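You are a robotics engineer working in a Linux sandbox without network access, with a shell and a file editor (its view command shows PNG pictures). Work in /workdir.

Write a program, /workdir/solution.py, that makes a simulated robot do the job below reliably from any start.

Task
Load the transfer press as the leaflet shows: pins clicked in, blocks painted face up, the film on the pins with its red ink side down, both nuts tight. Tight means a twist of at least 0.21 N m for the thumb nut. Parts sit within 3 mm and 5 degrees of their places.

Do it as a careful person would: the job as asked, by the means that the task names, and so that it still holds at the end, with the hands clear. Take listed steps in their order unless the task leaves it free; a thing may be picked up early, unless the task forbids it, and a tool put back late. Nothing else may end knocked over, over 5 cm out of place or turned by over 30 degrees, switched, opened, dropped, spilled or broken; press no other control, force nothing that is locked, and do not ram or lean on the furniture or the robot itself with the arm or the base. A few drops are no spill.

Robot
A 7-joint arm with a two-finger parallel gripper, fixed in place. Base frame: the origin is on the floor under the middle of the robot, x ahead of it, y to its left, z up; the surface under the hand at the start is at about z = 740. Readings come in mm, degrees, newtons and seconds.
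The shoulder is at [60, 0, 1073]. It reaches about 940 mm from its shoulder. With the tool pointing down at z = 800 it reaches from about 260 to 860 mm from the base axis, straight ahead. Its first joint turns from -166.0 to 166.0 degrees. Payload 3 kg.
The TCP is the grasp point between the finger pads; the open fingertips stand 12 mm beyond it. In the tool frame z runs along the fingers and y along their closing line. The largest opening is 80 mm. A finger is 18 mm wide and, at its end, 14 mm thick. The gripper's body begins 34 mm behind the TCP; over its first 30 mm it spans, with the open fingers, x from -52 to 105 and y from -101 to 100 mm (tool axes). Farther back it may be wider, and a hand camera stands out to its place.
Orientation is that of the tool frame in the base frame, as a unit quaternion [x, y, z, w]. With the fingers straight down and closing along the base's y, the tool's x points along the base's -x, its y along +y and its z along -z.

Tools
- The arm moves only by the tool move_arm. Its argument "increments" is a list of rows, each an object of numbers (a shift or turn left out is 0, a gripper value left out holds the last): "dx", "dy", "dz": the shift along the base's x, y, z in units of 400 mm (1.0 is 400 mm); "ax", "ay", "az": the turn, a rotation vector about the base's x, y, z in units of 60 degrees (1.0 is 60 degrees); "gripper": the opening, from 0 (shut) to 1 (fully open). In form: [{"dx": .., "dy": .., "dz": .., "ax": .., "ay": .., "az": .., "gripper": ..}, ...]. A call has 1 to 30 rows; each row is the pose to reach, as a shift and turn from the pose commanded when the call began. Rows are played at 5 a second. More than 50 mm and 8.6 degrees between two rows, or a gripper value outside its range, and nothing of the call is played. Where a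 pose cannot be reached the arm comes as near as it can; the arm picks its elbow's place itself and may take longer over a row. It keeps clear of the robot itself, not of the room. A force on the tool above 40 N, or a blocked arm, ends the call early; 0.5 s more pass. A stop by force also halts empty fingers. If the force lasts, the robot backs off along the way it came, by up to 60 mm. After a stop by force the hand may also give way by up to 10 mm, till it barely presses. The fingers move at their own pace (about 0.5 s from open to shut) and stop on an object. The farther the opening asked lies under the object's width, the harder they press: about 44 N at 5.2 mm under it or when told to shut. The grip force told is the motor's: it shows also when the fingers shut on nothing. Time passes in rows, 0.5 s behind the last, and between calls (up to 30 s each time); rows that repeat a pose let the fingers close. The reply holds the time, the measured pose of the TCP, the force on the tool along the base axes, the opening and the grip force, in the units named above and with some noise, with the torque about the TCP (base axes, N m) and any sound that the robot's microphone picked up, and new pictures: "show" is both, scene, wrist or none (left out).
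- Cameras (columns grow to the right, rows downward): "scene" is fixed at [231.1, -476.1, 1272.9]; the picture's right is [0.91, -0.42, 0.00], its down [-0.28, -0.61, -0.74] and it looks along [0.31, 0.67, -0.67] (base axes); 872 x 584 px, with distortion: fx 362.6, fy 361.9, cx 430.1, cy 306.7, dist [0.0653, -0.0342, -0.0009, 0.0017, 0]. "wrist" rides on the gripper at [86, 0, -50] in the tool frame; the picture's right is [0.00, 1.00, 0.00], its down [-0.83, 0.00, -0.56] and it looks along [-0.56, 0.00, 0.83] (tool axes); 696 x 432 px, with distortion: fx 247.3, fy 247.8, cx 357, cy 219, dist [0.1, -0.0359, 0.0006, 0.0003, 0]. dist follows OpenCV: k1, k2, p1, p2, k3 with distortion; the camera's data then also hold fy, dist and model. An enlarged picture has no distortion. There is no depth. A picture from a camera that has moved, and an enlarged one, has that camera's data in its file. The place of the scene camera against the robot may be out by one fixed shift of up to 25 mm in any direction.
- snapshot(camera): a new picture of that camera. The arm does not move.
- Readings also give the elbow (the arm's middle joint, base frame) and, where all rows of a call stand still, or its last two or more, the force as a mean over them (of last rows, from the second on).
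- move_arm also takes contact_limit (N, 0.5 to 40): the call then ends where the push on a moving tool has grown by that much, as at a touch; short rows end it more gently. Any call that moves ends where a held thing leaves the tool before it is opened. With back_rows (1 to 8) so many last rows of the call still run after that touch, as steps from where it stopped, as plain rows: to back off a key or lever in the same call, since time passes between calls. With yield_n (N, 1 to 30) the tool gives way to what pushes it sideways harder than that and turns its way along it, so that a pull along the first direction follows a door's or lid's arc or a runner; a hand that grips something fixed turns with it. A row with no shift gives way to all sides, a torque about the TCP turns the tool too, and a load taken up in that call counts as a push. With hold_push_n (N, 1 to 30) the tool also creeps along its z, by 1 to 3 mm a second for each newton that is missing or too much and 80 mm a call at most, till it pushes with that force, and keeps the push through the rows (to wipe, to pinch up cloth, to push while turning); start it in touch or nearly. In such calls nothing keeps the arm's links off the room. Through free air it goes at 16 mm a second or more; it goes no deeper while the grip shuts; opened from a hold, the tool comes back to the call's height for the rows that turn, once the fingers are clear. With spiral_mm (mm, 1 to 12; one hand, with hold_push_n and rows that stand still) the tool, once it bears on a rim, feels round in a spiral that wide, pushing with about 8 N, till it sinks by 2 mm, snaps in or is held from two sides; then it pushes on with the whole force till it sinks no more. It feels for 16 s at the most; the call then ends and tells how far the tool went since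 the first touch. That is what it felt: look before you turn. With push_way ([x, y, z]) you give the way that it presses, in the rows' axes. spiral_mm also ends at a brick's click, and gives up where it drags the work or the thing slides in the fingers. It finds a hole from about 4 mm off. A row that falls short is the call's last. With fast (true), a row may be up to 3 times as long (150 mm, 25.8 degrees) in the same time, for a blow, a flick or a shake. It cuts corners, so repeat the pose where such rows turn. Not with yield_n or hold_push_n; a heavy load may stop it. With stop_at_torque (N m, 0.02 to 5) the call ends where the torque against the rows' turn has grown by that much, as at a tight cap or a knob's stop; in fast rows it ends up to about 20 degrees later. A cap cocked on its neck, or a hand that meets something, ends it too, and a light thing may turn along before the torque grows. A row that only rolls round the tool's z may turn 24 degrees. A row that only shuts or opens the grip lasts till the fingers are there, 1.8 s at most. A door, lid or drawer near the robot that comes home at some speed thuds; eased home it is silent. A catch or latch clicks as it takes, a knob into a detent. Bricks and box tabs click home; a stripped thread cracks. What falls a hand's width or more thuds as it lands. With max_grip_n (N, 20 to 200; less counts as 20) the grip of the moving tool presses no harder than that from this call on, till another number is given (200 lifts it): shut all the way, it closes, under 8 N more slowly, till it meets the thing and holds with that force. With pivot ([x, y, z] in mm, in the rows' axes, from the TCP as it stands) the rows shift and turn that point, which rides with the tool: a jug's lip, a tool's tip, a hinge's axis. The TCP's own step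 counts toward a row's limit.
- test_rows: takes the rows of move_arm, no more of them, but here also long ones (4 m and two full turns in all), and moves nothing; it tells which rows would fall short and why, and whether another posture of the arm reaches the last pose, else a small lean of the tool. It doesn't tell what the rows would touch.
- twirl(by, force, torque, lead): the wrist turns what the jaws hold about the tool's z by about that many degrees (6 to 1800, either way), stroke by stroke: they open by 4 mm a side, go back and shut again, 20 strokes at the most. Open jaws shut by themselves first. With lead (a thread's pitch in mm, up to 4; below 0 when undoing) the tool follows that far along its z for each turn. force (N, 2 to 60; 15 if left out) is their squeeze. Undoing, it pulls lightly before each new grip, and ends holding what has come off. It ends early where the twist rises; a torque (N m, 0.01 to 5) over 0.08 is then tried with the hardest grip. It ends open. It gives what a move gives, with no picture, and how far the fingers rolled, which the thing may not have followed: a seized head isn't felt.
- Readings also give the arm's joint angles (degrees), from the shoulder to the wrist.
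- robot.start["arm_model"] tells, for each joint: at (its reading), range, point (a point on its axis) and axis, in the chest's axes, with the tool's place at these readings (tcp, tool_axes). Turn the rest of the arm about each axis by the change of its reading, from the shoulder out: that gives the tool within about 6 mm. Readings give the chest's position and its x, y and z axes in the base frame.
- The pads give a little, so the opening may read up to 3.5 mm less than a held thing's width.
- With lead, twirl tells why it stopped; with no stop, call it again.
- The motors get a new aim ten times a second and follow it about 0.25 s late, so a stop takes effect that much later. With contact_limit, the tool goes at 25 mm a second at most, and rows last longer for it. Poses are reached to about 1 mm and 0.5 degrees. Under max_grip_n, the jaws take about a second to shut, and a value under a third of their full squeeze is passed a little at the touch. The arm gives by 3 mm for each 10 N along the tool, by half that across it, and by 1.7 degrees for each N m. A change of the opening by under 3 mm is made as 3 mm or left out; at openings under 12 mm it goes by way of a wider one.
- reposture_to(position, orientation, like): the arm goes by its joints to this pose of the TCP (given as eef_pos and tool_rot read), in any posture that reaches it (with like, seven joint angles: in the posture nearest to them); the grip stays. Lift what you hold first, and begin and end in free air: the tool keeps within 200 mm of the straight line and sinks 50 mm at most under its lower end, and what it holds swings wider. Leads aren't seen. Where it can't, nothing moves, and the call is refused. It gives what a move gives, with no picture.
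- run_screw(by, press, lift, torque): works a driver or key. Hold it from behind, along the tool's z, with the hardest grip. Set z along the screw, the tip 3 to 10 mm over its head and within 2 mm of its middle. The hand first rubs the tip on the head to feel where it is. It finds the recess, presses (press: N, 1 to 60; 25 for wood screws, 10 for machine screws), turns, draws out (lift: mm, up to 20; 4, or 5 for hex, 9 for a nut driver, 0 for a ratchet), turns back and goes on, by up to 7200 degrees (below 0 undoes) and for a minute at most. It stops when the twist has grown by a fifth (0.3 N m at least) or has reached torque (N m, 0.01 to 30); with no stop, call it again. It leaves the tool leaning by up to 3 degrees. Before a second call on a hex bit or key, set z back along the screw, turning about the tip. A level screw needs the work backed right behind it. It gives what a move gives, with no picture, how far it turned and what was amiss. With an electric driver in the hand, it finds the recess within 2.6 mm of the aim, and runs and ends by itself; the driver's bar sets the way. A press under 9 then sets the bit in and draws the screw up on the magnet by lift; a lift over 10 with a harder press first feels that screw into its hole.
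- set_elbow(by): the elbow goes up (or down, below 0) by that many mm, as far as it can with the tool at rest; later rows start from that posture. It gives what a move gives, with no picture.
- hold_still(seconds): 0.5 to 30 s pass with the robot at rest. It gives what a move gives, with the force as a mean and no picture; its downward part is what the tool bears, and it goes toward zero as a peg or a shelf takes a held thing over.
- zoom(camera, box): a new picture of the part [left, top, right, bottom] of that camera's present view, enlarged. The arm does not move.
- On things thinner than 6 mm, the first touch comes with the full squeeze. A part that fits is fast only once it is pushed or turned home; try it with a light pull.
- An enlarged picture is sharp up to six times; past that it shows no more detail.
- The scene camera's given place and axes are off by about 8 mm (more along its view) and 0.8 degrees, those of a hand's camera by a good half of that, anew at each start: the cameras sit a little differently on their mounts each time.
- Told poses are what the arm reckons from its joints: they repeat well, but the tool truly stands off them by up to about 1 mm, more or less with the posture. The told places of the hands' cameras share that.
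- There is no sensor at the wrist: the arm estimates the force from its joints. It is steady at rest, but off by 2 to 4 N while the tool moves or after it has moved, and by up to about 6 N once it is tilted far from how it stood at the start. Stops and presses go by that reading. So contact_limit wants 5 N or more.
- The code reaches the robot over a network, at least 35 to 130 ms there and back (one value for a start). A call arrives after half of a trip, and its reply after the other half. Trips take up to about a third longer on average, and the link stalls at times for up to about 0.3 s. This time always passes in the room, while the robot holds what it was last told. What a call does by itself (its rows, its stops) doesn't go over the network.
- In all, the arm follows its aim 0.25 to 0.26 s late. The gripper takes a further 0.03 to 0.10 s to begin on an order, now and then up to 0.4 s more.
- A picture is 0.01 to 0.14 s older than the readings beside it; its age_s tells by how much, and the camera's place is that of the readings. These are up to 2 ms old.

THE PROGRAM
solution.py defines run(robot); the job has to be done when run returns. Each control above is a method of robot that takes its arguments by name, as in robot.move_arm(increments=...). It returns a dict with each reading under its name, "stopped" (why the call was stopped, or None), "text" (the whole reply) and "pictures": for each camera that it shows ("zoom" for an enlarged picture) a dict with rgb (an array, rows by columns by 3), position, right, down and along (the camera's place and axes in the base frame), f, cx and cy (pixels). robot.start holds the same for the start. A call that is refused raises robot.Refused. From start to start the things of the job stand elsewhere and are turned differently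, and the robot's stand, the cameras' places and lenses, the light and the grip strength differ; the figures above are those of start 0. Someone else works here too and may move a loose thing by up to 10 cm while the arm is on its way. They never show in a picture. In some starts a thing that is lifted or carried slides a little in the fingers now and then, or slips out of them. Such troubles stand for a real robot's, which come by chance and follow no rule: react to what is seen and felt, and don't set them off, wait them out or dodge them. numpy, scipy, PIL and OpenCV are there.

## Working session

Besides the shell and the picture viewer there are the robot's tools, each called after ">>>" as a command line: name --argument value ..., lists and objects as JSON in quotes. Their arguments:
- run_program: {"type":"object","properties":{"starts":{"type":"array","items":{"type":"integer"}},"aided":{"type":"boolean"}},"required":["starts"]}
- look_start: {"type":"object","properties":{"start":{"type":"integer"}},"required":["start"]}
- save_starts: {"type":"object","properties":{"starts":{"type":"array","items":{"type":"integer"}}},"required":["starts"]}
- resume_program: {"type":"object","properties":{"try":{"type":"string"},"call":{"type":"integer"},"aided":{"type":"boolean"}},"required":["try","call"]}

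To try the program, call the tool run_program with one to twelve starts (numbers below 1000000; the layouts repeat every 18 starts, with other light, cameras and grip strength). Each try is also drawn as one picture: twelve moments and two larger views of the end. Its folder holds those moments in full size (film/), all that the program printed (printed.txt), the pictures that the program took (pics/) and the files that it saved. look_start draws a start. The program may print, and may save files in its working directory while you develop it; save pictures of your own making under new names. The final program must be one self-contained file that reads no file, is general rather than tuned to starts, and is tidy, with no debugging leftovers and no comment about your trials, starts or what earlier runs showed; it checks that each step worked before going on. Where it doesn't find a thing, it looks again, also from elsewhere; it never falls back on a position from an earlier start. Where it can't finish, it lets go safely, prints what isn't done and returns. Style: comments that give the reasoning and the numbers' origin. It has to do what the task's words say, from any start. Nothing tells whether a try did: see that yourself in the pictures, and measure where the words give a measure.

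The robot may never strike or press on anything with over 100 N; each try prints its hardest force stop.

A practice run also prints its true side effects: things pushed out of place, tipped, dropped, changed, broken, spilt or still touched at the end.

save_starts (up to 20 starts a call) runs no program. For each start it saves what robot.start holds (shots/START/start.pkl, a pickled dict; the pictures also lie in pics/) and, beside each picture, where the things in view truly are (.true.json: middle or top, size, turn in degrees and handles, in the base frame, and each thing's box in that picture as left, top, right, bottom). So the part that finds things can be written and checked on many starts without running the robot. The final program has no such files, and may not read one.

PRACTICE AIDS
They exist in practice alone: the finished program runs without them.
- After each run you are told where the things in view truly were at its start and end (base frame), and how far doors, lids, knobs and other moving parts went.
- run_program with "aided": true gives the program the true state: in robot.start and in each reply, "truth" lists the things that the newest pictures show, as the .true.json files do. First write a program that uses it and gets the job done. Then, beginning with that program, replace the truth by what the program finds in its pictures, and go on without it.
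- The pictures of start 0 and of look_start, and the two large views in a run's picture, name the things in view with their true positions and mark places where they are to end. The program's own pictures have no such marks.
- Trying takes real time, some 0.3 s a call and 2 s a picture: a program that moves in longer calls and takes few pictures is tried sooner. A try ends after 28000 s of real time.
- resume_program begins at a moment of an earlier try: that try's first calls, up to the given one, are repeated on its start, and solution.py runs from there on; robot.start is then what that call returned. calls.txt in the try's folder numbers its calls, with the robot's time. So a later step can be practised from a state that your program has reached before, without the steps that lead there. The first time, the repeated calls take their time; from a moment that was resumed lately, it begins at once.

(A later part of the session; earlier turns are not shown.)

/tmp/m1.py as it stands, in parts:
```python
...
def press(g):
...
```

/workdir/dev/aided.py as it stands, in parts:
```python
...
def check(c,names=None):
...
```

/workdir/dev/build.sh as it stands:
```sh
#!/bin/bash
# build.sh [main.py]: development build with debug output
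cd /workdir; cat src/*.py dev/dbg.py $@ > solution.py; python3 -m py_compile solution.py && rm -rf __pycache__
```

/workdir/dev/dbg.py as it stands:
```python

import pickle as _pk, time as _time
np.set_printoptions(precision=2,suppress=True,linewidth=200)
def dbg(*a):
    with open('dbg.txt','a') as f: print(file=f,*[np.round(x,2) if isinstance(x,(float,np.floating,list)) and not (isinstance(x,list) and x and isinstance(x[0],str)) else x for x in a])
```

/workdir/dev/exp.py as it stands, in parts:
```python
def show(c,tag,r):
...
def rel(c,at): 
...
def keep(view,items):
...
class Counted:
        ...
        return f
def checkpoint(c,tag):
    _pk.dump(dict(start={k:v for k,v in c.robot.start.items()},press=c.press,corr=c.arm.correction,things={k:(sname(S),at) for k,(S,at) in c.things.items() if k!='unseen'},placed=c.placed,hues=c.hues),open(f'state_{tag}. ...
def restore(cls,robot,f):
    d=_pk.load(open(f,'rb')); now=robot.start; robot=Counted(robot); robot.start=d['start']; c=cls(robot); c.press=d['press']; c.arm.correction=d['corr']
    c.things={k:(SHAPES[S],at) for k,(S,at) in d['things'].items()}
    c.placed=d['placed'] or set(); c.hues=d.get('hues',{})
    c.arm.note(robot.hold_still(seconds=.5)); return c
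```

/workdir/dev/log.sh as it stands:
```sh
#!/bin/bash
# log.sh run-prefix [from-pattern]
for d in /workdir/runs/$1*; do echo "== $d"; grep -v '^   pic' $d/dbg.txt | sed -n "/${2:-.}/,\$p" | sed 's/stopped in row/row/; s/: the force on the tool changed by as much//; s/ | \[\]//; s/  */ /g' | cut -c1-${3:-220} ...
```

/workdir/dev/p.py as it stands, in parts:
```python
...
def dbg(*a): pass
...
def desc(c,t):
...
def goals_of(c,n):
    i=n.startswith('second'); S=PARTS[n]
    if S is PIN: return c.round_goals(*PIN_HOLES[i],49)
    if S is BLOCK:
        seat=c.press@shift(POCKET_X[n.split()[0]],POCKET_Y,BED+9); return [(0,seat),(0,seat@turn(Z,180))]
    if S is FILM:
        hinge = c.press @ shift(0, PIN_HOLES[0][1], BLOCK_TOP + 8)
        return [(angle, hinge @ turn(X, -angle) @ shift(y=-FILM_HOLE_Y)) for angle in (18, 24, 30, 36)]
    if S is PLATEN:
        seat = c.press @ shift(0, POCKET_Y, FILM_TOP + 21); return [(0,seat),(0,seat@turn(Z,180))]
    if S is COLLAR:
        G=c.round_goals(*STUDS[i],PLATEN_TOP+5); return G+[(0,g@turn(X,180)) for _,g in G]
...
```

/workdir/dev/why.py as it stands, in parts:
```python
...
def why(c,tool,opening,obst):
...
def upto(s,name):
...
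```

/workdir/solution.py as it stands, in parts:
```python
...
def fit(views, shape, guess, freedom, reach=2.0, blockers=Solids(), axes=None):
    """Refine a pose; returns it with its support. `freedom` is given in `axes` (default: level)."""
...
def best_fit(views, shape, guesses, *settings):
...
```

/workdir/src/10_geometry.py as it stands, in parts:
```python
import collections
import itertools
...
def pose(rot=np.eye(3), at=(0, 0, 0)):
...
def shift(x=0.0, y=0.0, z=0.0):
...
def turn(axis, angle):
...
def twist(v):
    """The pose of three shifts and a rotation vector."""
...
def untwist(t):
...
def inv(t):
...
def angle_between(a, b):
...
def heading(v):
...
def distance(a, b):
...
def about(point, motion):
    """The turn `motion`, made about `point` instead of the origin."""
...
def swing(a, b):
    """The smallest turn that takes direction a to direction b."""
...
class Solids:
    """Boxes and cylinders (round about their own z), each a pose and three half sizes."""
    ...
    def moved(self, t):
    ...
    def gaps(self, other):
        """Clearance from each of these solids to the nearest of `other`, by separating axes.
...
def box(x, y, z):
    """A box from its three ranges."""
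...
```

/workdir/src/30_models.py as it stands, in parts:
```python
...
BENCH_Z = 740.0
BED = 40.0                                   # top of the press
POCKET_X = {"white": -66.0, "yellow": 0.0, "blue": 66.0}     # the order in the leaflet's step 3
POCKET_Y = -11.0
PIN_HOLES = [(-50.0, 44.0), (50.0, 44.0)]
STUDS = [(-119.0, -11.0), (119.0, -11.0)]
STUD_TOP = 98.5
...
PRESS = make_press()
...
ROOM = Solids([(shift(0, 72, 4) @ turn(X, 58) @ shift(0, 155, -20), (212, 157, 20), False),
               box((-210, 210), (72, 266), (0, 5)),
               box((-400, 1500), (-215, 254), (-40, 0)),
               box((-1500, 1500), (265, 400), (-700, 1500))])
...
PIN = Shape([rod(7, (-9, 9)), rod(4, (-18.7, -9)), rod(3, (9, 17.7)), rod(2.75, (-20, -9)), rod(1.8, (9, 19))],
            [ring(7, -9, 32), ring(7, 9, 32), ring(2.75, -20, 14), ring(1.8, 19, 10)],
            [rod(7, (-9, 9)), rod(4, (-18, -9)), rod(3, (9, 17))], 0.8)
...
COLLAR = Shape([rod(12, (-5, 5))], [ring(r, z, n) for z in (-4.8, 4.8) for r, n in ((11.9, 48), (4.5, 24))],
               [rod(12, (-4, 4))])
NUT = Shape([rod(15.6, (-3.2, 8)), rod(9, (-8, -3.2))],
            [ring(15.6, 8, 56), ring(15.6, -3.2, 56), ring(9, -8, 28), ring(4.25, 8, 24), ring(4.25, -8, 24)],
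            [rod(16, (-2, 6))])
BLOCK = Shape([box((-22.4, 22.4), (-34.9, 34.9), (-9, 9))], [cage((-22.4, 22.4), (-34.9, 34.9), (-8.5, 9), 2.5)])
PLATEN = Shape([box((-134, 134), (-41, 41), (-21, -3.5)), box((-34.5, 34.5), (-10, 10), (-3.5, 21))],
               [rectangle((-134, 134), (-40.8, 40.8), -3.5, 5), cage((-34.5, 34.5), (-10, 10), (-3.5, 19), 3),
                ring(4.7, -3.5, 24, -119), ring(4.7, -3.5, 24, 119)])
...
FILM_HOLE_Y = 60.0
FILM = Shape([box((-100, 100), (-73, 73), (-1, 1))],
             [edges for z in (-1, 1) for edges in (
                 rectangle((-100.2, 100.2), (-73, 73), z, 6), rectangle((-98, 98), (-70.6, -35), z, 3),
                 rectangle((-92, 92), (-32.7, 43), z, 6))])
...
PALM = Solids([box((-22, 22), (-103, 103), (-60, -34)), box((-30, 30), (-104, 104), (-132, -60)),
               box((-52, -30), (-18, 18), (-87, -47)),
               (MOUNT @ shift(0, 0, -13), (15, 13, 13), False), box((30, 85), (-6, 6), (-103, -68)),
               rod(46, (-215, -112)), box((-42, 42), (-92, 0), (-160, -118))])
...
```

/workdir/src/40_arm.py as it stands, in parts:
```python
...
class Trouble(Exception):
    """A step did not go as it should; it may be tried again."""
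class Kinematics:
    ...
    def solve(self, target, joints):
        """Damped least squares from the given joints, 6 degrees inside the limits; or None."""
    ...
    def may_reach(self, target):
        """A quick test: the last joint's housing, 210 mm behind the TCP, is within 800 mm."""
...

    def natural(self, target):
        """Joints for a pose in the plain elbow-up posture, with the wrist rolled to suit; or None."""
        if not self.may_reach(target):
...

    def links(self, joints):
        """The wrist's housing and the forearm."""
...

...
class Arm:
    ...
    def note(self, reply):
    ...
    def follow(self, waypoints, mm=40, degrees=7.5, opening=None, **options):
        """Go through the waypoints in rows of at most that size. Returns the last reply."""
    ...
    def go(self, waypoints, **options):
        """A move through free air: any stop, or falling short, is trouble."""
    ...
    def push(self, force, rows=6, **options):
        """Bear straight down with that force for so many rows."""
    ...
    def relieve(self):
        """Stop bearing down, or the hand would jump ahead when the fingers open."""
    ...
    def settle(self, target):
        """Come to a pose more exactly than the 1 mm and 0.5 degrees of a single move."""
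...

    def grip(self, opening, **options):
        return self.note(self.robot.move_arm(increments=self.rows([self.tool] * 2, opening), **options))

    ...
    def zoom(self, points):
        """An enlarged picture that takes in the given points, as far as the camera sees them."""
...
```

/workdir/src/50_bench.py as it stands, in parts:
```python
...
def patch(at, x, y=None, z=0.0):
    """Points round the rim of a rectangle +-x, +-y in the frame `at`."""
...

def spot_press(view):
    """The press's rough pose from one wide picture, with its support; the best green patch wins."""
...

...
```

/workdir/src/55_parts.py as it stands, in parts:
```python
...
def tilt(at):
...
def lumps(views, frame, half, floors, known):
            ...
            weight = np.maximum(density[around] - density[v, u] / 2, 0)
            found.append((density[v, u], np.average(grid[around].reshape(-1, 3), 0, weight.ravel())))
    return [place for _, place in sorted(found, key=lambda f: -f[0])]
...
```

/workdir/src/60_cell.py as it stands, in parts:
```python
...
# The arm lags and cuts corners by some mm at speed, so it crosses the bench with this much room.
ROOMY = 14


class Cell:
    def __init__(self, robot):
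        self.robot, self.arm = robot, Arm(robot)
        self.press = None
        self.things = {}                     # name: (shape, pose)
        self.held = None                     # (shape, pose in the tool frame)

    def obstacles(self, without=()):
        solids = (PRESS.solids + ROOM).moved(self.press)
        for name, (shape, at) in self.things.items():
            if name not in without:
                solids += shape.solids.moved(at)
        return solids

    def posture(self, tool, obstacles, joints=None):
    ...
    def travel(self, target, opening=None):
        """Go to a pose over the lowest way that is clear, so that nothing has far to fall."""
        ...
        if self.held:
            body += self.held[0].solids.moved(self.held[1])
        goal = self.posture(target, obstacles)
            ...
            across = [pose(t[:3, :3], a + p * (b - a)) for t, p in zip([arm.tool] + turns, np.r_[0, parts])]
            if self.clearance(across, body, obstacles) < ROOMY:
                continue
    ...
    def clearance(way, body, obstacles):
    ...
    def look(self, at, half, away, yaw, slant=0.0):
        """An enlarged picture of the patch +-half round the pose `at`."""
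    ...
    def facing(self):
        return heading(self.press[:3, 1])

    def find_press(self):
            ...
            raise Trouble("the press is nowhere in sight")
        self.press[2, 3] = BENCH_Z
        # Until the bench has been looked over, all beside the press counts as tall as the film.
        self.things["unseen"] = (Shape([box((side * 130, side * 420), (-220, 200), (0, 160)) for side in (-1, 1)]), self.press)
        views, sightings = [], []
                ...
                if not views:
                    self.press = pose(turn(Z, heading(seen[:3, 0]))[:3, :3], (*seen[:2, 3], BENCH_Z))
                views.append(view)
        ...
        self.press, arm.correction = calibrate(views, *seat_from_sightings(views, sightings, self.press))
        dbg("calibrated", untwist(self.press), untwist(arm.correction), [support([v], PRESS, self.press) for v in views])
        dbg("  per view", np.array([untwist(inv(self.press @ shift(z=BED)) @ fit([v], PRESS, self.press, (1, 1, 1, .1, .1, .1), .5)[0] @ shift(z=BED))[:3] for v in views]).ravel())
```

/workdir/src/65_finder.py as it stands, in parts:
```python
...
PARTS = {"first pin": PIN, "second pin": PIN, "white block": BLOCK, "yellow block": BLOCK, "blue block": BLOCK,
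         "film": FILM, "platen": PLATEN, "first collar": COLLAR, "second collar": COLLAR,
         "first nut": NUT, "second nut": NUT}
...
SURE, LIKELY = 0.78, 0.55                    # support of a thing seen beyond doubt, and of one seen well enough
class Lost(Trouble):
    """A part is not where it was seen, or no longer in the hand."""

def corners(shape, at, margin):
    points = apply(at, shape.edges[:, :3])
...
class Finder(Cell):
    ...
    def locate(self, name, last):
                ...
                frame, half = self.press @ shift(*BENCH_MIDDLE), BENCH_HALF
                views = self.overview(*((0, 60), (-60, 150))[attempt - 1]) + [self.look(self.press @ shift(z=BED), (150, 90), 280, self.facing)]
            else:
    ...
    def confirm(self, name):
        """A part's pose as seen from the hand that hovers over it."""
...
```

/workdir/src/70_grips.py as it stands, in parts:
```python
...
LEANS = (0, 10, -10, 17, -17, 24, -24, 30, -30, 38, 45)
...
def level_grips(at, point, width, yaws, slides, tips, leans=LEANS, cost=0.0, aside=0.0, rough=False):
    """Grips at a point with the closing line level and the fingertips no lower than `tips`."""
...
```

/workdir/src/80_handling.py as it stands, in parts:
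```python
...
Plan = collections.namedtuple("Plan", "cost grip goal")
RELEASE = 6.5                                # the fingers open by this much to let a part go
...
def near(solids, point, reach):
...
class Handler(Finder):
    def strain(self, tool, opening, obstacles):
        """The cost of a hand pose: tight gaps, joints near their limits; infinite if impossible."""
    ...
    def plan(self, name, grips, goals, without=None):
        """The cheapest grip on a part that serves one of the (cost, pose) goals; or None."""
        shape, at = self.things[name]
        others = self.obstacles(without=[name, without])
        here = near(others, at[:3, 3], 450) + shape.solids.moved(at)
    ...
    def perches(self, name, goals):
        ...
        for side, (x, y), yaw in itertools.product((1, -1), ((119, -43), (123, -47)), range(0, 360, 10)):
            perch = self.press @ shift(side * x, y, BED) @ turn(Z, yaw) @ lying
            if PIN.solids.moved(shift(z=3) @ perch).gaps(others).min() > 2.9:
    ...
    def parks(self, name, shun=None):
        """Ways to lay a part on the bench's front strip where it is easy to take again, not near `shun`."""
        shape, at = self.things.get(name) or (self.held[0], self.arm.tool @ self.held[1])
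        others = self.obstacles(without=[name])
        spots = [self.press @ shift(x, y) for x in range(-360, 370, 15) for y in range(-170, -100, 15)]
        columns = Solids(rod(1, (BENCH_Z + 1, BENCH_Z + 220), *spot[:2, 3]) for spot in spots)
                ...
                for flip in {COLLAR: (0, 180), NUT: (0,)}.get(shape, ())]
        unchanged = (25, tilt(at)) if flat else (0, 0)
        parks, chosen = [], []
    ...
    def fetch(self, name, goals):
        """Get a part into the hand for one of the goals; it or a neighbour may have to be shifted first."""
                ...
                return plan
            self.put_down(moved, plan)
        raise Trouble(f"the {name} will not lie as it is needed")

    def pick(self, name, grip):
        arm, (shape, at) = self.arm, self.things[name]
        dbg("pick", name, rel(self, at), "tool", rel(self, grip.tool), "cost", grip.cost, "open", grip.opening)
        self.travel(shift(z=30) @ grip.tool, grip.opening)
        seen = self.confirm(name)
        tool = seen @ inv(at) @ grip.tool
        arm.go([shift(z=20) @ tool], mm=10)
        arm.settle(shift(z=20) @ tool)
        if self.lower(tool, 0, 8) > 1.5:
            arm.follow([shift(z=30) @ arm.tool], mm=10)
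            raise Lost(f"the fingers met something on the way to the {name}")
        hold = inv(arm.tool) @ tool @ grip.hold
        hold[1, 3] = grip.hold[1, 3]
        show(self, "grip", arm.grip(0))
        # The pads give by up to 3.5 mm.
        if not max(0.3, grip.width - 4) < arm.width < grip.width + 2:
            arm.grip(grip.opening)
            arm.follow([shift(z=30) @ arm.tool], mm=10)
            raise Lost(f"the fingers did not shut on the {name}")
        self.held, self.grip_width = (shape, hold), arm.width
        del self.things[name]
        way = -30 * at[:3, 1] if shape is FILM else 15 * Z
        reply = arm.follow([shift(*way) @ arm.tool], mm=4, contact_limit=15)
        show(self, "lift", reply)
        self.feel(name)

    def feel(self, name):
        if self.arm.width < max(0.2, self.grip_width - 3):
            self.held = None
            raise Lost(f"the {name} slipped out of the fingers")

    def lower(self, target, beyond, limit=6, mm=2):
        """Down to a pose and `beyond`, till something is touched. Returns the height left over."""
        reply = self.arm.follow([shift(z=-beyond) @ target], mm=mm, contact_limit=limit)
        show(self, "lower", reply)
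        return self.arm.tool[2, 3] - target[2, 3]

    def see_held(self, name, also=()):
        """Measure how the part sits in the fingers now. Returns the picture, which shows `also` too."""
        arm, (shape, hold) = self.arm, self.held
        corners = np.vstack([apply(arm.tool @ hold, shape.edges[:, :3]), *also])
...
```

```bash
cd /workdir && cat > /tmp/q.py <<'EOF'
import sys; sys.argv=sys.argv[:1]
exec(open('dev/why.py').read())
from scipy.optimize import differential_evolution
names=lambda c,n: ['press']*len(PRESS.solids.round)+['leaf','leafbase','table','wall']+[k for k,(S,at) in c.things.items() if k!=n for _ in S.solids.round]
for s,n,sl,asd in ((12,'first pin',4,28),(12,'first pin',10,20),(7,'second pin',8,28)):
    c=upto(s,n); S,at=c.things[n]; O=near(c.obstacles(without=[n]),at[:3,3],400); K=c.arm.kinematics
    def tool(x): return next(level_grips(at,at[:3,3],14,[x[0]],[x[2]],741.5,[x[1]],aside=x[3])).tool
    def f(x):
        t=tool(x); gp=min(PALM.moved(shift(z=r)@t).gaps(O).min() for r in (0,30))
        reach=803-np.linalg.norm(t[:3,3]-210*t[:3,2]-K.points[0])
        return -min(gp,reach)
    for seed in range(2):
        r=differential_evolution(f,[(-180,180),(-35,50),(-sl,sl),(-asd,asd)],maxiter=40,popsize=12,seed=seed,polish=False)
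        t=tool(r.x); J=K.natural(t)
        print(s,-r.fun,desc(c,t),r.x,PALM.moved(t).gaps(O),J,J is not None and K.links(J).gaps(O))
EOF
python3 /tmp/q.py
```

```text
12 8.965368551578123 -167/42 [146.94  42.13   3.96  27.99] [ 8.97 10.44  9.12  9.61 36.32 64.89 28.55] [ 70.93  50.2  -16.76  97.53 -43.7   45.   -52.51] [-20.19  26.69]
12 11.098356059224095 26/-22 [-19.11 -22.01  -3.92 -28.  ] [11.11 11.24 12.45 11.1  36.83 42.18 25.7 ] [ 62.24  45.23 -13.22 105.2  -27.22  26.08  96.61] [-23.94  48.82]
12 9.989651945416512 -143/36 [171.19  36.49   9.98   6.57] [10.   14.58 10.   10.34 34.83 54.91 39.01] [ 74.36  49.42 -24.98 104.12 -45.91  20.97 -69.25] [-38.5   36.35]
12 9.961231549696976 -143/36 [171.23  36.48   9.94   6.52] [ 9.96 14.55 10.02 10.33 34.8  54.94 38.99] [ 74.36  49.43 -24.99 104.12 -45.88  20.93 -69.3 ] [-38.52  36.32]
7 -1.2008023329992312 123/-22 [ 78.85 -22.11   7.99 -10.74] [11.73 -1.2  71.58 -0.84 11.89 13.91 18.64] None False
7 3.531949689403632 -82/21 [-127.17   21.48   -7.76   16.27] [ 3.55  4.41 28.21 61.01 80.97  3.58  3.64] None False
```

```bash
cd /workdir && dev/log.sh 024 CHECKPOINT 260 | head -30; ls runs/024_start1; grep -n "nut\|film" runs/024_start1/*.txt | grep -v "dbg.txt" | head
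```

```text
== /workdir/runs/024_start1
CHECKPOINT down call 159
 nut [-118.92 -11.06 96.43] 0.73 collar [-118.98 -11.04 84.4 ] 0.62
T [ 0.16 -0.08 -0.05 -0.21 -0.09 0.02 0. -0.11 -0.03 0.12 0.06 0.08 0.24 0.34 0.37 0.6 ]
 open T [-0.14 -0.03 -0.02]
 nut [-119.02 -11.1 95.74] 0.8 collar [-118.99 -11.03 83.87] 0.66
 nut [118.94 -11.02 96.56] 0.71 collar [118.94 -11.01 83.81] 0.76
T [ 0.14 0.23 0.15 0.06 0.25 0.37 0.41 0.44 0.53 0.19 -0.07 0.46 0.18 -0.01 0.24 0.03 0.35 0.39 -0.03 0.37]
 open T [ 0.09 0. -0.04]
 nut [119.14 -11.08 96.29] 0.64 collar [119.19 -11.12 83.74] 0.77
T [ 0.15 0.54 0.25 -0.05 0.48 0.17 0.59]
 open T [ 0.2 0. -0.09]
 nut [119.1 -11.06 96.23] 0.61 collar [119.18 -11.11 84.03] 0.75
 nut [-118.88 -11.11 95.84] 0.77 collar [-118.96 -11.03 83.98] 0.68
T [0.59]
 open T [-0.03 -0.02 0.02]
 nut [-118.99 -11.08 95.91] 0.74 collar [-119. -11.03 83.96] 0.63
calls.txt
dbg.txt
film
film.png
h00.jpg
h01.jpg
h02.jpg
h03.jpg
h04.jpg
h05.jpg
h06.jpg
h07.jpg
h08.jpg
h09.jpg
h10.jpg
h11.jpg
h12.jpg
h13.jpg
h14.jpg
h15.jpg
h16.jpg
h17.jpg
h18.jpg
h19.jpg
h20.jpg
h21.jpg
h22.jpg
pics
printed.txt
solution.py
state_down.pkl
```

```bash
cd /workdir && dev/log.sh 024 . 200 | head -24; dev/log.sh 023 . 200 | grep -n -A12 "pick nut" | head -50
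```

```text
== /workdir/runs/024_start1
 nut [119.2 -11.09 103.16] 0.71 collar [119.1 -11.09 83.85] 0.76
 stroke 276 j7 91 t747 tcp [118.5 -11.44 107.88] F [-1.8 -3.5 -0.2] w 30.9 g 19.0 stop 
 T [ 0.26 0.04 -0.07]
 real 7.27 j7 -160.3
 nut [119.1 -11.1 101.95] 0.7 collar [119.05 -11.08 83.63] 0.76
 stroke 276 j7 91 t761 tcp [119.5 -12.14 107.48] F [-0.7 -2.8 0.5] w 30.9 g 16.8 stop 
 T [-0.1 -0.12 -0.11]
 real 7.6 j7 -160.3
 nut [119.22 -11.11 101.38] 0.64 collar [119.18 -11.14 83.99] 0.74
 stroke 276 j7 91 t776 tcp [119.2 -12.04 106.68] F [ 0.9 0.2 -0.2] w 31.3 g 18.9 stop 
 T [-0.08 -0.09 -0.21]
 real 7.7 j7 -160.4
 nut [119.34 -11.2 100.2 ] 0.72 collar [119.21 -11.13 83.72] 0.74
 stroke 276 j7 91 t791 tcp [118.9 -11.74 105.68] F [-0.3 -2.8 -0.5] w 31.5 g 19.0 stop 
 T [ 0.01 -0.04 -0.03]
 real 7.23 j7 -159.9
 nut [119.19 -11.14 99.15] 0.74 collar [119.11 -11.09 83.61] 0.76
 stroke 276 j7 91 t806 tcp [118.4 -11.24 104.58] F [-3.3 -3.4 -0.1] w 31.5 g 19.4 stop 
 T [ 0.11 -0.09 -0.12]
 real 7.62 j7 -160.2
 nut [119.25 -11.15 98.4 ] 0.76 collar [119.16 -11.11 83.86] 0.75
 stroke 276 j7 91 t820 tcp [118.8 -11.74 103.88] F [ 1.8 -1.4 -0.1] w 30.9 g 17.6 stop 
 T [-0.12 -0.05 -0.13]
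3:pick nut0 [-148.86 -101.11 7.94 -0.09 -0. -0. 1. ] tool [-148.86 -101.11 16.14 9.91 0.25 0.04 -0.97] cost 5.0 open 42.2
4-confirm nut0 0.93 0.0 [-0.2 -0.4 -0.11]
5- lower t508 tcp [-148.74 -101.31 16.47] F [-0.9 -0.2 -0.3] w 42.0 g 0.1 stop 
6- grip t509 tcp [-148.84 -101.21 16.27] F [-1.3 -0.5 -0.5] w 30.4 g 39.7 stop 
7- lift t511 tcp [-148.74 -102.11 31.07] F [-0.3 -1.3 -1.7] w 30.4 g 38.7 stop 
8-put down nut0 [ 160. -150. 8. 90. -0. 0. 1.] tool [ 160. -150. 16.19 -90. -0. -0.26 -0.97] 6.67
9-held nut0 0.87 1 [0.04 0.05 0.01] [-0.08 0.03 -0. ]
10- lower t527 tcp [ 159.79 -150.7 16.57] F [-1.6 -1. 0.4] w 30.4 g 39.5 stop row 15 
11-examine nut0 0.86 [ 159.63 -150.36 7.91 -0.09 -0. -0. 1. ]
12:pick nut0 [ 159.63 -150.36 7.91 -0.09 -0. -0. 1. ] tool [ 159.63 -150.36 14.21 -90.09 0. 0. -1. ] cost 0.0 open 42.2
13-confirm nut0 0.85 0.0 [-0.09 0.57 -0.09]
14- lower t547 tcp [ 159.99 -149.1 13.87] F [-0.8 -0.5 1.6] w 42.4 g 0.1 stop 
15- grip t548 tcp [ 159.99 -149.2 13.77] F [-1.1 -0.2 1.1] w 30.7 g 39.1 stop 
16- lift t550 tcp [ 160.09 -149. 29.37] F [ 0.7 0. -0.6] w 30.7 g 39.2 stop 
17-held nut0 0.91 1 [0.07 0.07 0. ] [-0.2 0.01 0.04]
18- lower t564 tcp [-119.59 -10.46 109.18] F [-1.6 1. 1. ] w 30.7 g 39.1 stop row 13 
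19-left -3.43
20- nut [-119.22 -10.99 102.99] 0.9 collar [-119.09 -11.04 83.04] 0.7
21- twirl {'by': 900, 'force': 20, 'torque': 0.05, 'lead': 1.25} real 54 t633 tcp [-118.7 -11.46 108.98] F [-0.8 0.1 -1.8] w 47.9 g 0.0 stop | ['fingers rolled: 293.0', 'strokes: 10']
22- nut [-119.08 -11.49 102.47] 0.91 collar [-119.03 -11.11 83.5 ] 0.77
23- twirl {'by': 900, 'force': 20, 'torque': 0.05, 'lead': 1.25} real 13 t651 tcp [-118. -11.57 108.78] F [ 1.2 -0.7 -1.5] w 47.9 g 0.2 stop the twist at the wrist rose to the torque asked for | ['finger
24- nut [-118.97 -11.45 102.11] 0.85 collar [-119.02 -11.15 83.46] 0.77
--
26:pick nut1 [ -26.27 -158.11 7.89 -0.08 -0. -0. 1. ] tool [ -26.27 -158.11 14.19 -70.09 0. 0. -1. ] cost 0.0 open 42.2
27-confirm nut1 0.88 0.0 [-0.29 0.52 -0.05]
28- lower t670 tcp [ -27.03 -158.2 14.47] F [ 1.1 -0.7 -0.5] w 41.8 g 0.1 stop 
29- grip t671 tcp [ -27.13 -158.2 14.27] F [ 0.6 -0.8 0.1] w 30.7 g 38.9 stop 
30- lift t673 tcp [ -26.73 -158.31 29.07] F [-0.2 0.3 -0.7] w 30.7 g 39.2 stop 
31-held nut1 0.9 1 [-0.05 -0.06 -0. ] [ 0.04 0.03 -0.05]
32- lower t686 tcp [119.1 -11.74 109.88] F [-0.1 0.1 1. ] w 30.7 g 38.9 stop row 14 
33-left -3.21
34- nut [118.83 -10.96 103.14] 0.87 collar [118.79 -11.01 83.24] 0.81
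35- twirl {'by': 900, 'force': 20, 'torque': 0.05, 'lead': 1.25} real 30 t726 tcp [119.2 -11.54 108.98] F [ 0.4 -1.2 1. ] w 47.9 g 0.2 stop the twist at the wrist rose to the torque asked for | ['fingers
36- nut [118.9 -11.06 102.54] 0.9 collar [118.82 -10.99 83.02] 0.78
37-CHECKPOINT nuts call 96
38- nut [-118.95 -11.39 102.43] 0.79 collar [-119.02 -11.16 83.81] 0.78
```

```bash
cd /workdir && python3 - <<'EOF'
s=open('/workdir/src/80_handling.py').read()
b=s.index('    def pick(self, name, grip):')
s=s[:b]+'''    def pick(self, name, grip):
        arm, (shape, at) = self.arm, self.things[name]
        dbg("pick", name, rel(self, at), "tool", rel(self, grip.tool), "cost", grip.cost, "open", grip.opening, "rough" * grip.rough)
        self.travel(shift(z=30) @ grip.tool, grip.opening)
        tool = self.confirm(name) @ inv(at) @ grip.tool
        arm.go([shift(z=20) @ tool], mm=10)
        arm.settle(shift(z=20) @ tool)
        if self.lower(tool, 0, 8) > 1.5:
            raise Lost(f"the fingers met something on the way to the {name}")
        hold = inv(arm.tool) @ tool @ grip.hold
        hold[1, 3] = grip.hold[1, 3]
        # In small steps, so that a part that is swept along is not flung.
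        for opening in np.arange(grip.opening - 5, grip.width, -5) if grip.rough else ():
            arm.grip(opening)
        show(self, "grip", arm.grip(0, max_grip_n=200))
        # The pads give by up to 3.5 mm.
        if not (3 if grip.rough else max(0.5, grip.width - 4)) < arm.width < grip.width + 2:
            arm.grip(grip.opening)
            raise Lost(f"the fingers did not shut on the {name}")
        self.held, self.grip_width = Held(name, shape, hold), arm.width
        self.taken = Plan(0, grip, arm.tool @ hold)
        del self.things[name]
        way = -30 * at[:3, 1] if shape is FILM else 15 * Z
        reply = arm.follow([shift(*way) @ arm.tool], mm=4, contact_limit=15)
        show(self, "lift", reply)
        self.feel()

    def feel(self):
        """The fingers shut altogether when a part leaves them. It then lies about under the hand."""
        if self.held and self.arm.width < min(self.grip_width / 2, 4):
            (name, shape, hold), self.held = self.held, None
            self.things[name] = (shape, shift(*(self.arm.tool @ hold)[:2, 3], BENCH_Z + 8))
            raise Lost(f"the {name} slipped out of the fingers")

    def lower(self, target, beyond, limit=6, mm=2):
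        """Down to a pose and `beyond`, till something is touched. Returns the height left over."""
        reply = self.arm.follow([shift(z=-beyond) @ target], mm=mm, contact_limit=limit)
        show(self, "lower", reply)
        self.feel()
        return self.arm.tool[2, 3] - target[2, 3]

    def see_held(self, also=()):
        """Measure how the part sits in the fingers now. Returns the picture, which shows `also` too."""
        arm, (name, shape, hold) = self.arm, self.held
        view = arm.zoom(np.vstack([corners(shape, arm.tool @ hold, 6), *also]))
        self.feel()
        # Between flat pads a part can only slide and turn in their plane.
        found = []
        for slide in [(0, 0, 0), *itertools.product((-5, 0, 5), (-5, 0, 5), (-10, 0, 10))]:
            guess = view.tool @ twist((slide[0], 0, slide[1], 0, slide[2], 0)) @ hold
            found.append(fit([view], shape, guess, (2, 0.4, 2, 0.7, 4, 0.7), 2.0, self.obstacles(), view.tool))
            if found[0][1] > 0.7:
                break
        at, score = max(found, key=lambda f: f[1])
        dbg("held", name, score, len(found), untwist(inv(view.tool) @ at @ inv(hold))[3:], (inv(view.tool) @ at - hold)[:3, 3])
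        keep(view, [(shape, at), (PRESS, self.press, (0, 255, 0), self.obstacles() + shape.solids.moved(at))])
        if score > 0.4:
            self.held = Held(name, shape, inv(view.tool) @ at)
        return view

    def bring_over(self, plan, height, marks=()):
        """Hold the part `height` above its goal, true to the press as seen at the marks. Returns the tool's goal."""
        arm, goal = self.arm, plan.goal
        self.travel(shift(z=height) @ goal @ inv(self.held.hold))
        if not plan.grip.rough:
            view = self.see_held(marks)
        if len(marks):
            covers = self.covers() + self.held.shape.solids.moved(view.tool @ self.held.hold)
            seen, score = fit([view], PRESS, self.press, (0.7, 0.7, 0.3, 0, 0, 0), 1.5, covers)
            dbg("press seen", score, untwist(inv(self.press) @ seen)[:3])
            if score > 0.5 and distance(seen, self.press) < 2.5:
                goal = seen @ inv(self.press) @ goal
        tool = goal @ inv(self.held.hold)
        arm.settle(shift(z=height) @ tool)
        self.feel()
        return tool

    def let_go(self, at):
        arm, (name, shape, _) = self.arm, self.held
        arm.relieve()
        self.things[name], self.held = (shape, at), None
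        arm.grip(min(80, arm.width + RELEASE + 1))
        arm.go([shift(z=30) @ arm.tool], mm=8)

    def put_down(self, plan):
        dbg("put down", self.held.name, rel(self, plan.goal), "tool", rel(self, plan.goal @ inv(plan.grip.hold)), plan.cost)
        if self.lower(self.bring_over(plan, 12), 3, 5, 1) > 5:
            dbg("  put down high")
        self.let_go(plan.goal)
'''
s=s.replace("self.put_down(moved, plan)","self.put_down(plan)")
s=s.replace("shape, at = self.things.get(name) or (self.held[0], self.arm.tool @ self.held[1])\n","shape, at = self.things[name]\n")
s=s.replace("spots = [self.press @ shift(x, y)","spots = [self.bench @ shift(x, y)")
s=s.replace("unchanged = (25, tilt(at)) if flat else (0, 0)","""# A nut that lies upside down is stood on its rim, which it falls onto from 105 degrees.
        unchanged = (25, min(tilt(at), 105 if shape is NUT else 180)) if flat else (0, 0)""")
open('/workdir/src/80_handling.py','w').write(s)

s=open('/workdir/src/60_cell.py').read()
s=s.replace('''        self.press = None
        self.things = {}                     # name: (shape, pose)
        self.held = None                     # (shape, pose in the tool frame)

    def obstacles(self, without=()):
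        solids = (PRESS.solids + ROOM).moved(self.press)
        for name, (shape, at) in self.things.items():
            if name not in without:
                solids += shape.solids.moved(at)
        return solids
''','''        self.press = self.bench = None       # the press is loose; the bench's frame is where it first stood
        self.things = {}                     # name: (shape, pose)
        self.held = None

    def covers(self, without=()):
        return Solids(solid for name, (shape, at) in self.things.items() if name not in without
                      for solid in shape.solids.moved(at))

    def obstacles(self, without=()):
        return PRESS.solids.moved(self.press) + ROOM.moved(self.bench) + self.covers(without)
''')
s=s.replace('''ROOMY = 14
''','''ROOMY = 14
# Loose parts may have been moved since they were seen; none but the film is taller than this.
CLUTTER = Solids([box((-400, 400), (-215, 254), (0, 42))])

Held = collections.namedtuple("Held", "name shape hold")      # `hold` is its pose in the tool frame
''')
s=s.replace("body += self.held[0].solids.moved(self.held[1])","body += self.held.shape.solids.moved(self.held.hold)")
s=s.replace("if self.clearance(across, body, obstacles) < ROOMY:","if distance(arm.tool, target) > 60 and self.clearance(across, body, CLUTTER.moved(self.bench)) < 3:\n                continue\n            if self.clearance(across, body, obstacles) < ROOMY:")
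s=s.replace("return heading(self.press[:3, 1])","return heading(self.bench[:3, 1])")
s=s.replace("        self.press[2, 3] = BENCH_Z\n","        self.press[2, 3] = BENCH_Z\n        self.bench = self.press\n")
s=s.replace("self.press = pose(turn(Z, heading(seen[:3, 0]))[:3, :3], (*seen[:2, 3], BENCH_Z))","self.press = self.bench = levelled(seen)")
s=s.replace("        dbg(\"calibrated\"","        self.bench = self.press\n        dbg(\"calibrated\"")
open('/workdir/src/60_cell.py','w').write(s)

s=open('/workdir/src/50_bench.py').read()
s=s.replace('''def spot_press(view):''','''def levelled(at):
    """The pose stood square on the bench."""
    return shift(*at[:2, 3], BENCH_Z) @ turn(Z, heading(at[:3, 0]))


def spot_press(view):''')
open('/workdir/src/50_bench.py','w').write(s)

s=open('/workdir/src/65_finder.py').read()
s=s.replace("self.press","self.bench").replace("self.look(self.bench @ shift(z=BED)","self.look(self.press @ shift(z=BED)")
open('/workdir/src/65_finder.py','w').write(s)

s=open('/workdir/src/40_arm.py').read()
a=s.index('    def natural(self, target):'); b=s.index('    def links(self')
s=s[:a]+'''    def swivel(self, target):
        return heading(target[:3, 3] - 210 * target[:3, 2] - self.points[0])

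    def roll(self, target):
        """About where the last joint stands at a pose; it grows as the hand turns clockwise."""
        roll = self.swivel(target) - heading((swing(target[:3, 2], -Z) @ target)[:3, 0]) + 180
        middle = self.range[6].mean()
        return (roll - middle + 180) % 360 - 180 + middle

    def natural(self, target):
        """Joints for a pose in the plain elbow-up posture; or None."""
        if not self.may_reach(target):
            return None
        return self.solve(target, np.array([self.swivel(target), 15, 0, 110, 0, 55, self.roll(target)]))

'''+s[b:]
s=s.replace('''    def grip(self, opening, **options):''','''    def spin(self, by, point):
        """Turn the hand clockwise, as seen from above, about the plumb line through a point."""
        pivot = np.r_[point[:2] - self.tool[:2, 3], 0]
        # Only a pure roll may take rows of 24 degrees.
        roll = np.linalg.norm(pivot) < 0.5 and angle_between(self.tool[:3, 2], -Z) < 0.4
        count = int(np.ceil(abs(by) / (23 if roll else 8)))
        rows = [dict(az=-by * (i + 1) / count / 60) for i in range(count)]
        return self.note(self.robot.move_arm(increments=rows, **({} if roll else dict(pivot=pivot.tolist()))))

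    def grip(self, opening, **options):''')
open('/workdir/src/40_arm.py','w').write(s)
EOF
cat > src/90_job.py <<'EOF'


# ---------------------------------------------------------------------------------------------
# The steps of the leaflet.
# ---------------------------------------------------------------------------------------------

BLOCK_TOP = BED + 18                         # the pins' shoulders end at the same height
FILM_TOP = BLOCK_TOP + 2
PLATEN_TOP = FILM_TOP + 17.5
COLLAR_TOP = PLATEN_TOP + 10
NUT_FIRST = STUD_TOP + 4.7                   # a nut's middle where its thread meets the stud's
NUT_LAST = COLLAR_TOP + 8.2                  # and where it meets the collar
PITCH = 1.25
TIGHT = 0.21                                 # N m
NUTS = ("first nut", "second nut")


def side(name):
    """The first of a pair goes to the left."""
    return int(name.startswith("second"))


class Loader(Handler):
    def round_goals(self, x, y, z, flips=(0,)):
        return [(0, self.press @ shift(x, y, z) @ turn(Z, yaw) @ turn(Y, flip))
                for yaw in range(0, 360, 6) for flip in flips]

    def fit_in(self, name, goals, height, marks, home):
        """Fetch a part and lower it into its seat from `height`, till home(tool) says that it is in."""
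        plan = self.fetch(name, goals)
        for _ in range(3):
            tool = self.bring_over(plan, height, [marks])
            if home(tool):
                return plan.goal
            self.arm.relieve()
            self.arm.go([shift(z=tool[2, 3] + height - self.arm.tool[2, 3]) @ self.arm.tool], mm=5)
        raise Trouble(f"the {name} does not go into its place")

    def sinks(self, tool):
        """Lower a part that fits loosely; where it catches on an edge, feel round for the way in."""
        arm = self.arm
        left = self.lower(tool, 3, 6, 1.5)
        dbg("left", left)
        if left > 1.5:
            show(self, "spiral", arm.push(9, spiral_mm=3))
            arm.relieve()
            left = self.lower(shift(z=tool[2, 3] - arm.tool[2, 3]) @ arm.tool, 3, 6, 1.5)
            dbg("left", left)
        return left < 1.5

    def clicks(self, tool):
        """Push a pin home. Its catch bears 5 to 8 mm above the seat; higher up, it stands on the rim."""
        left = self.lower(tool, 2, 6, 1)
        dbg("left", left)
        for force in (16, 20, 26):
            reply = self.arm.push(force, **(dict(spiral_mm=3) if left > 9 else {}))
            self.feel()
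            left = self.arm.tool[2, 3] - tool[2, 3]
            show(self, "push", reply); dbg("left", left)
            if any(sound in reply["text"].partition("heard")[2] for sound in ("snap", "click")):
                return True
        return False

    def load_pin(self, name):
        hole = PIN_HOLES[side(name)]
        marks = patch(self.press @ shift(*hole, BED), 26)
        self.let_go(self.fit_in(name, self.round_goals(*hole, BED + 9), 16, marks, self.clicks))

    def load_block(self, name):
        seat = self.press @ shift(POCKET_X[name], POCKET_Y, BED + 9)
        self.let_go(self.fit_in(name, [(0, seat), (0, seat @ turn(Z, 180))], 20, patch(seat, 36, 48, -4), self.sinks))

    def load_film(self, name):
        """The hand cannot lie level this low. So it hooks the raised film over the pins' tips and
        opens, and the film swings down on the lower finger."""
        arm = self.arm
        hinge = self.press @ shift(0, PIN_HOLES[0][1], BLOCK_TOP + 8)
        plan = self.fetch(name, [(angle, hinge @ turn(X, -angle) @ shift(y=-FILM_HOLE_Y)) for angle in (18, 24, 30, 36)])
        dbg("film plan", rel(self, plan.goal), rel(self, plan.goal @ inv(plan.grip.hold)))
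        tool = plan.goal @ inv(self.held.hold)
        self.travel(shift(z=20) @ tool)
        arm.settle(shift(z=8) @ tool)
        dbg("left", self.lower(tool, 0, 6, 1))
        self.held, self.things[name] = None, (FILM, self.press @ shift(0, PIN_HOLES[0][1] - FILM_HOLE_Y, FILM_TOP - 1))
        for opening in (14, 24, 36, 48, 60, 70, 80):
            arm.grip(opening)
        arm.go([arm.tool @ shift(z=-40)], mm=5)

    def load_platen(self, name):
        seat = self.press @ shift(0, POCKET_Y, FILM_TOP + 21)
        goals = [(0, seat), (0, seat @ turn(Z, 180))]
        self.let_go(self.fit_in(name, goals, STUD_TOP - FILM_TOP + 8, patch(seat, 131, 16, 10), self.sinks))

    def stud_marks(self, name):
        return patch(self.press @ shift(*STUDS[side(name)], STUD_TOP - 8), 26)

    def load_collar(self, name):
        goals = self.round_goals(*STUDS[side(name)], PLATEN_TOP + 5, (0, 180))
        self.let_go(self.fit_in(name, goals, STUD_TOP - PLATEN_TOP + 8, self.stud_marks(name), self.sinks))

    def load_nut(self, name):
        """Set a nut on its stud, boss down, and give it a first turn so that the thread holds it."""
        nut = self.fit_in(name, self.round_goals(*STUDS[side(name)], NUT_FIRST), 12, self.stud_marks(name), self.sinks)
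        nut = shift(*(self.arm.tool @ self.held.hold)[:3, 3] - nut[:3, 3]) @ nut
        by = min(120, self.room_to_turn(self.arm.tool, nut, self.obstacles()))
        if by:
            show(self, "first turn %d" % by, self.arm.spin(by, nut[:3, 3]))
        self.let_go(nut)

    def room_to_turn(self, tool, nut, obstacles):
        """How many degrees the hand can turn a nut clockwise from a pose."""
        kinematics = self.arm.kinematics
        # It stops 25 degrees short of the last joint's limit. A turn that is no pure roll fills a call sooner.
        most = min(kinematics.range[6, 1] - 25 - kinematics.roll(tool), 276 if tilt(tool) > 179.9 else 228)
        by = 0
        while by + 12 <= most and self.strain(about(nut[:3, 3], turn(Z, -by - 12)) @ tool, 42, obstacles) < np.inf:
            by += 12
        return by

    def stance(self, name):
        """The grip on a nut that allows the longest stroke, and that stroke. At a stud beyond the
        upright hand's reach, the hand leans and makes shorter strokes."""
        nut, others, kinematics = self.things[name][1], self.obstacles(without=[name]), self.arm.kinematics
        best = (None, 0)
        for lean in LEANS[:7]:
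            for yaw in range(0, 360, 12):
                # The fingertips end just above the collar.
                grip = next(level_grips(nut, nut[:3, 3], 31.2, [yaw], (0,), nut[2, 3] - 6.6, [lean]))
                if (kinematics.range[6, 0] + 22 < kinematics.roll(grip.tool) < kinematics.range[6, 1] - 25 - best[1]
                        and self.strain(grip.tool, grip.opening, others) < np.inf):
                    best = max(best, (grip, self.room_to_turn(grip.tool, nut, others)), key=lambda b: b[1])
            if best[1] >= 96:
                break
        if not best[1]:
            raise Trouble(f"the hand cannot turn the {name}")
        return best

    def approach_nut(self, name):
        self.review()
        grip, stroke = self.stance(name)
        dbg("stance", name, rel(self, grip.tool), stroke)
        self.travel(shift(z=30) @ grip.tool, grip.opening)
        self.see_nut(name)
        self.arm.go([self.things[name][1] @ inv(grip.hold)], mm=8)
        return grip, stroke

    def see_nut(self, name):
        """Measure a nut on its stud. Returns how far above the collar it is."""
        nut = self.things[name][1]
        view = self.arm.zoom(corners(NUT, nut, 8))
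        seen, score = best_fit([view], NUT, [shift(z=z) @ nut for z in (0, -2, 2)], (0.5, 0.5, 2, 0, 0, 0), 1.5)
        dbg("nut", score, rel(self, seen)[:3])
        if score < 0.35:
            keep(view, [(NUT, seen)])
            raise Trouble(f"the {name} is not on its stud")
        self.things[name] = (NUT, seen)
        return seen[2, 3] - BENCH_Z - NUT_LAST

    def stroke(self, name, grip, by):
        """One stroke with a light grip, which slips before it does any harm."""
        arm, nut = self.arm, self.things[name][1]
        arm.settle(nut @ inv(grip.hold))
        arm.grip(0, max_grip_n=20)
        show(self, "stroke %d" % by, arm.spin(by, nut[:3, 3]))
        arm.grip(grip.opening)
        arm.spin(-by, nut[:3, 3])
        self.things[name] = (NUT, shift(z=-PITCH * by / 360) @ nut)

    def run_down(self, name):
        """Run a nut down to just above its collar. Tightened alone, it would lever the platen up."""
        grip, stroke = self.approach_nut(name)
        gap = first = self.see_nut(name)
        turned = 0
        while gap > 0.8:
            if turned * PITCH / 360 > 2 * (first - gap) + 3:
                raise Trouble(f"the {name} does not run down its thread")
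            # A picture after each half turn or more.
            due = min((gap - 0.5) / PITCH * 360, stroke * np.ceil(180 / stroke))
            for _ in range(count := int(np.ceil(due / stroke))):
                self.stroke(name, grip, due / count)
            turned, gap = turned + due, self.see_nut(name)
        self.arm.go([shift(z=30) @ self.arm.tool], mm=8)

    def tighten(self, name):
        """Turn a nut with the hardest grip, step by step, till the twist is surely over TIGHT.

        Readings scatter by 0.09 N m, so one of 0.55 or two in a row of 0.40 are three times that
        above it. A little higher the pads slip, which spares the thread."""
        arm = self.arm
        grip, stroke = self.approach_nut(name)
        nut, tight = self.things[name][1], False
        for _ in range(int(np.ceil(720 / stroke))):
            arm.settle(nut @ inv(grip.hold))
            arm.grip(0, max_grip_n=200)
            twists = [0.0]
            while not tight and len(twists) <= stroke // 12:
                twists.append(arm.spin(12, nut[:3, 3])["ft_torque"][2])
                tight = twists[-1] > TIGHT + 0.34 or np.mean(twists[-2:]) > TIGHT + 0.19
            dbg("twists", twists[1:])
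            arm.grip(grip.opening)
            if tight:
                break
            arm.spin(-12 * (len(twists) - 1), nut[:3, 3])
        arm.go([shift(z=30) @ arm.tool], mm=8)
        if not tight:
            raise Trouble(f"the {name} does not come tight")

    def review(self):
        """Look at the press from above, and follow it if it has shifted. Returns the picture."""
        view = self.look(self.press @ shift(0, -15, BLOCK_TOP), (150, 95), 250, self.facing)
        load = Solids(solid for name in self.placed for solid in PARTS[name].solids.moved(self.things[name][1]))
        seen, score = fit([view], PRESS, self.press, (2, 2, 0.3, 0, 0, 0.7), 2.5, self.covers())
        dbg("review", score, untwist(inv(self.press) @ seen)[[0, 1, 2, 5]])
        # One picture is good to about half a mm.
        if score > 0.5 and np.linalg.norm(patch(seen, 135, 59) - patch(self.press, 135, 59), axis=1).max() > 0.7:
            moved, self.press = levelled(seen) @ inv(self.press), levelled(seen)
            self.things.update({name: (shape, moved @ at) for name, (shape, at) in self.things.items() if name in self.placed})
        return view

    def verify(self, name):
        """See that a part that has been let go sits in its place."""
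        view, (shape, at) = self.review(), self.things[name]
        guesses = [shift(x, y) @ at for x, y in ((0, 0), (2, 0), (-2, 0), (0, 2), (0, -2))]
        seen, score = best_fit([view], shape, guesses, (2, 2, 0.5, 0, 0, 1), 2, self.obstacles(without=[name]))
        dbg("verify", name, score, (inv(self.press) @ seen - inv(self.press) @ at)[:3, 3], untwist(seen @ inv(at))[5])
        keep(view, [(shape, seen)])
        if score < 0.3 or distance(seen, at) > 2.5:
            raise Trouble(f"the {name} does not sit in its place")

    def load(self, name):
        {PIN: self.load_pin, BLOCK: self.load_block, FILM: self.load_film, PLATEN: self.load_platen,
         COLLAR: self.load_collar, NUT: self.load_nut}[PARTS[name]](name)
        self.placed.add(name)
        try:
            self.verify(name)
        except Trouble:
            self.placed.remove(name)
            raise

    def recover(self):
        """After trouble: get clear, and put back what is still in the hand."""
        arm = self.arm
        arm.relieve()
        with contextlib.suppress(Lost):
            self.feel()
        if not self.held and arm.width < 75:
            arm.grip(arm.width + 4)
        arm.follow([shift(z=30) @ arm.tool], mm=8, contact_limit=15)
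        if self.held:
            self.put_down(self.taken)

    def persist(self, step, name):
        """Do a step; after trouble, start it afresh a few times."""
        for attempt in range(5):
            try:
                if attempt:
                    self.recover()
                return step(name)
            except Trouble as trouble:
                print(f"Trouble with the {name}: {trouble}.")
                dbg("TROUBLE", name, str(trouble))
                last = trouble
        raise last

    def withdraw(self):
        """Leave the hand empty, well above the press."""
        with contextlib.suppress(Trouble):
            self.recover()
        self.arm.follow([shift(z=max(0, BENCH_Z + 260 - self.arm.tool[2, 3])) @ self.arm.tool], mm=15, contact_limit=20)


def run(robot):
    loader = Loader(robot)
    steps = [(f"load the {name}", loader.load, name) for name in PARTS]
    steps += [(f"run down the {name}", loader.run_down, name) for name in NUTS]
    # Twice in turn, as each nut changes the load on the other.
    steps += [(f"tighten the {name}", loader.tighten, name) for name in NUTS * 2]
    try:
        loader.find_press()
        loader.survey()
        while steps:
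            loader.persist(*steps[0][1:])
            steps.pop(0)
        print("The press is loaded and both nuts are tight.")
    except (Trouble, robot.Refused) as trouble:
        print(f"Stopped: {trouble}. Not done: {', '.join(dict.fromkeys(step[0] for step in steps))}.")
    if loader.press is not None:
        loader.withdraw()
EOF
sed -i 's/^import collections$/import collections\nimport contextlib/' src/10_geometry.py
sed -i 's/POCKET_X = {"white": -66.0, "yellow": 0.0, "blue": 66.0}     #/POCKET_X = {"white block": -66.0, "yellow block": 0.0, "blue block": 66.0}     #/' src/30_models.py
sed -i 's/POCKET_X\[n.split()\[0\]\]/POCKET_X[n]/; s/c.press,th=pickle.load(open(f.dev\/things{s}.pkl.,.rb.))/&; c.bench=c.press/' dev/p.py
python3 - <<'EOF'
s=open('/workdir/dev/exp.py').read()
s=s.replace("press=c.press,corr","press=c.press,bench=c.bench,corr").replace("c.press=d['press'];","c.press=d['press']; c.bench=d.get('bench',c.press);")
open('/workdir/dev/exp.py','w').write(s)
EOF
cat > dev/main_full.py <<'EOF'
_run=run; _persist=Loader.persist; _survey=Loader.survey
def persist(c,step,name):
    _persist(c,step,name); dbg('DONE',step.__name__,name,'real %.0f'%(_time.time()-T0)); checkpoint(c,step.__name__+'_'+name.replace(' ',''))
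def survey(c):
    _survey(c); check(c); checkpoint(c,'survey')
Loader.persist=persist; Loader.survey=survey
def run(robot):
    global T0; T0=_time.time()
    try: _run(Counted(robot))
    except Exception:
        import traceback; dbg(traceback.format_exc()); raise
EOF
sed -i 's/np.average(grid/np.average(grid/' src/55_parts.py
grep -n "seen.support > LIKELY\|LIKELY if closer" src/65_finder.py; dev/build.sh dev/exp.py dev/aided.py dev/main_full.py; python3 -m pyflakes solution.py 2>/dev/null | head
```

```text
126:                if seen.support > (LIKELY if closer else SURE):
182:            if seen.support > LIKELY:
```

```bash
cd /workdir && python3 - <<'EOF'
s=open('/workdir/src/65_finder.py').read()
s=s.replace("if seen.support > (LIKELY if closer else SURE):","if credible(seen) if closer else seen.support > SURE:")
s=s.replace("            if seen.support > LIKELY:\n                self.things[name] = seen[1:]","            if credible(seen):\n                self.things[name] = seen[1:]")
s=s.replace('''def corners(shape''','''def credible(sighting):
    """A shiny pin mirrors the bench, so that much of its outline fades."""
    return sighting.support > (0.45 if sighting.shape is PIN else LIKELY)


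def corners(shape''')
open('/workdir/src/65_finder.py','w').write(s)
s=open('/workdir/dev/exp.py').read()
s=s.replace("start={k:v for k,v in c.robot.start.items()}","start=slim(c.robot.start)")
s=s.replace("def checkpoint(","""def slim(st):
    d=dict(st); w=dict(st['pictures']['wrist']); w['rgb']=w['rgb'].shape; d['pictures']=dict(wrist=w); return d
def checkpoint(""")
s=s.replace("d=_pk.load(open(f,'rb')); now","d=_pk.load(open(f,'rb')); w=d['start']['pictures']['wrist']; w['rgb']=np.zeros(w['rgb'],'u1') if isinstance(w['rgb'],tuple) else w['rgb']; now")
open('/workdir/dev/exp.py','w').write(s)
EOF
dev/build.sh dev/exp.py dev/aided.py dev/main_full.py; df -h /workdir | tail -1
```

```text
/dev/vda        252G  2.0G   80G   3% /
```

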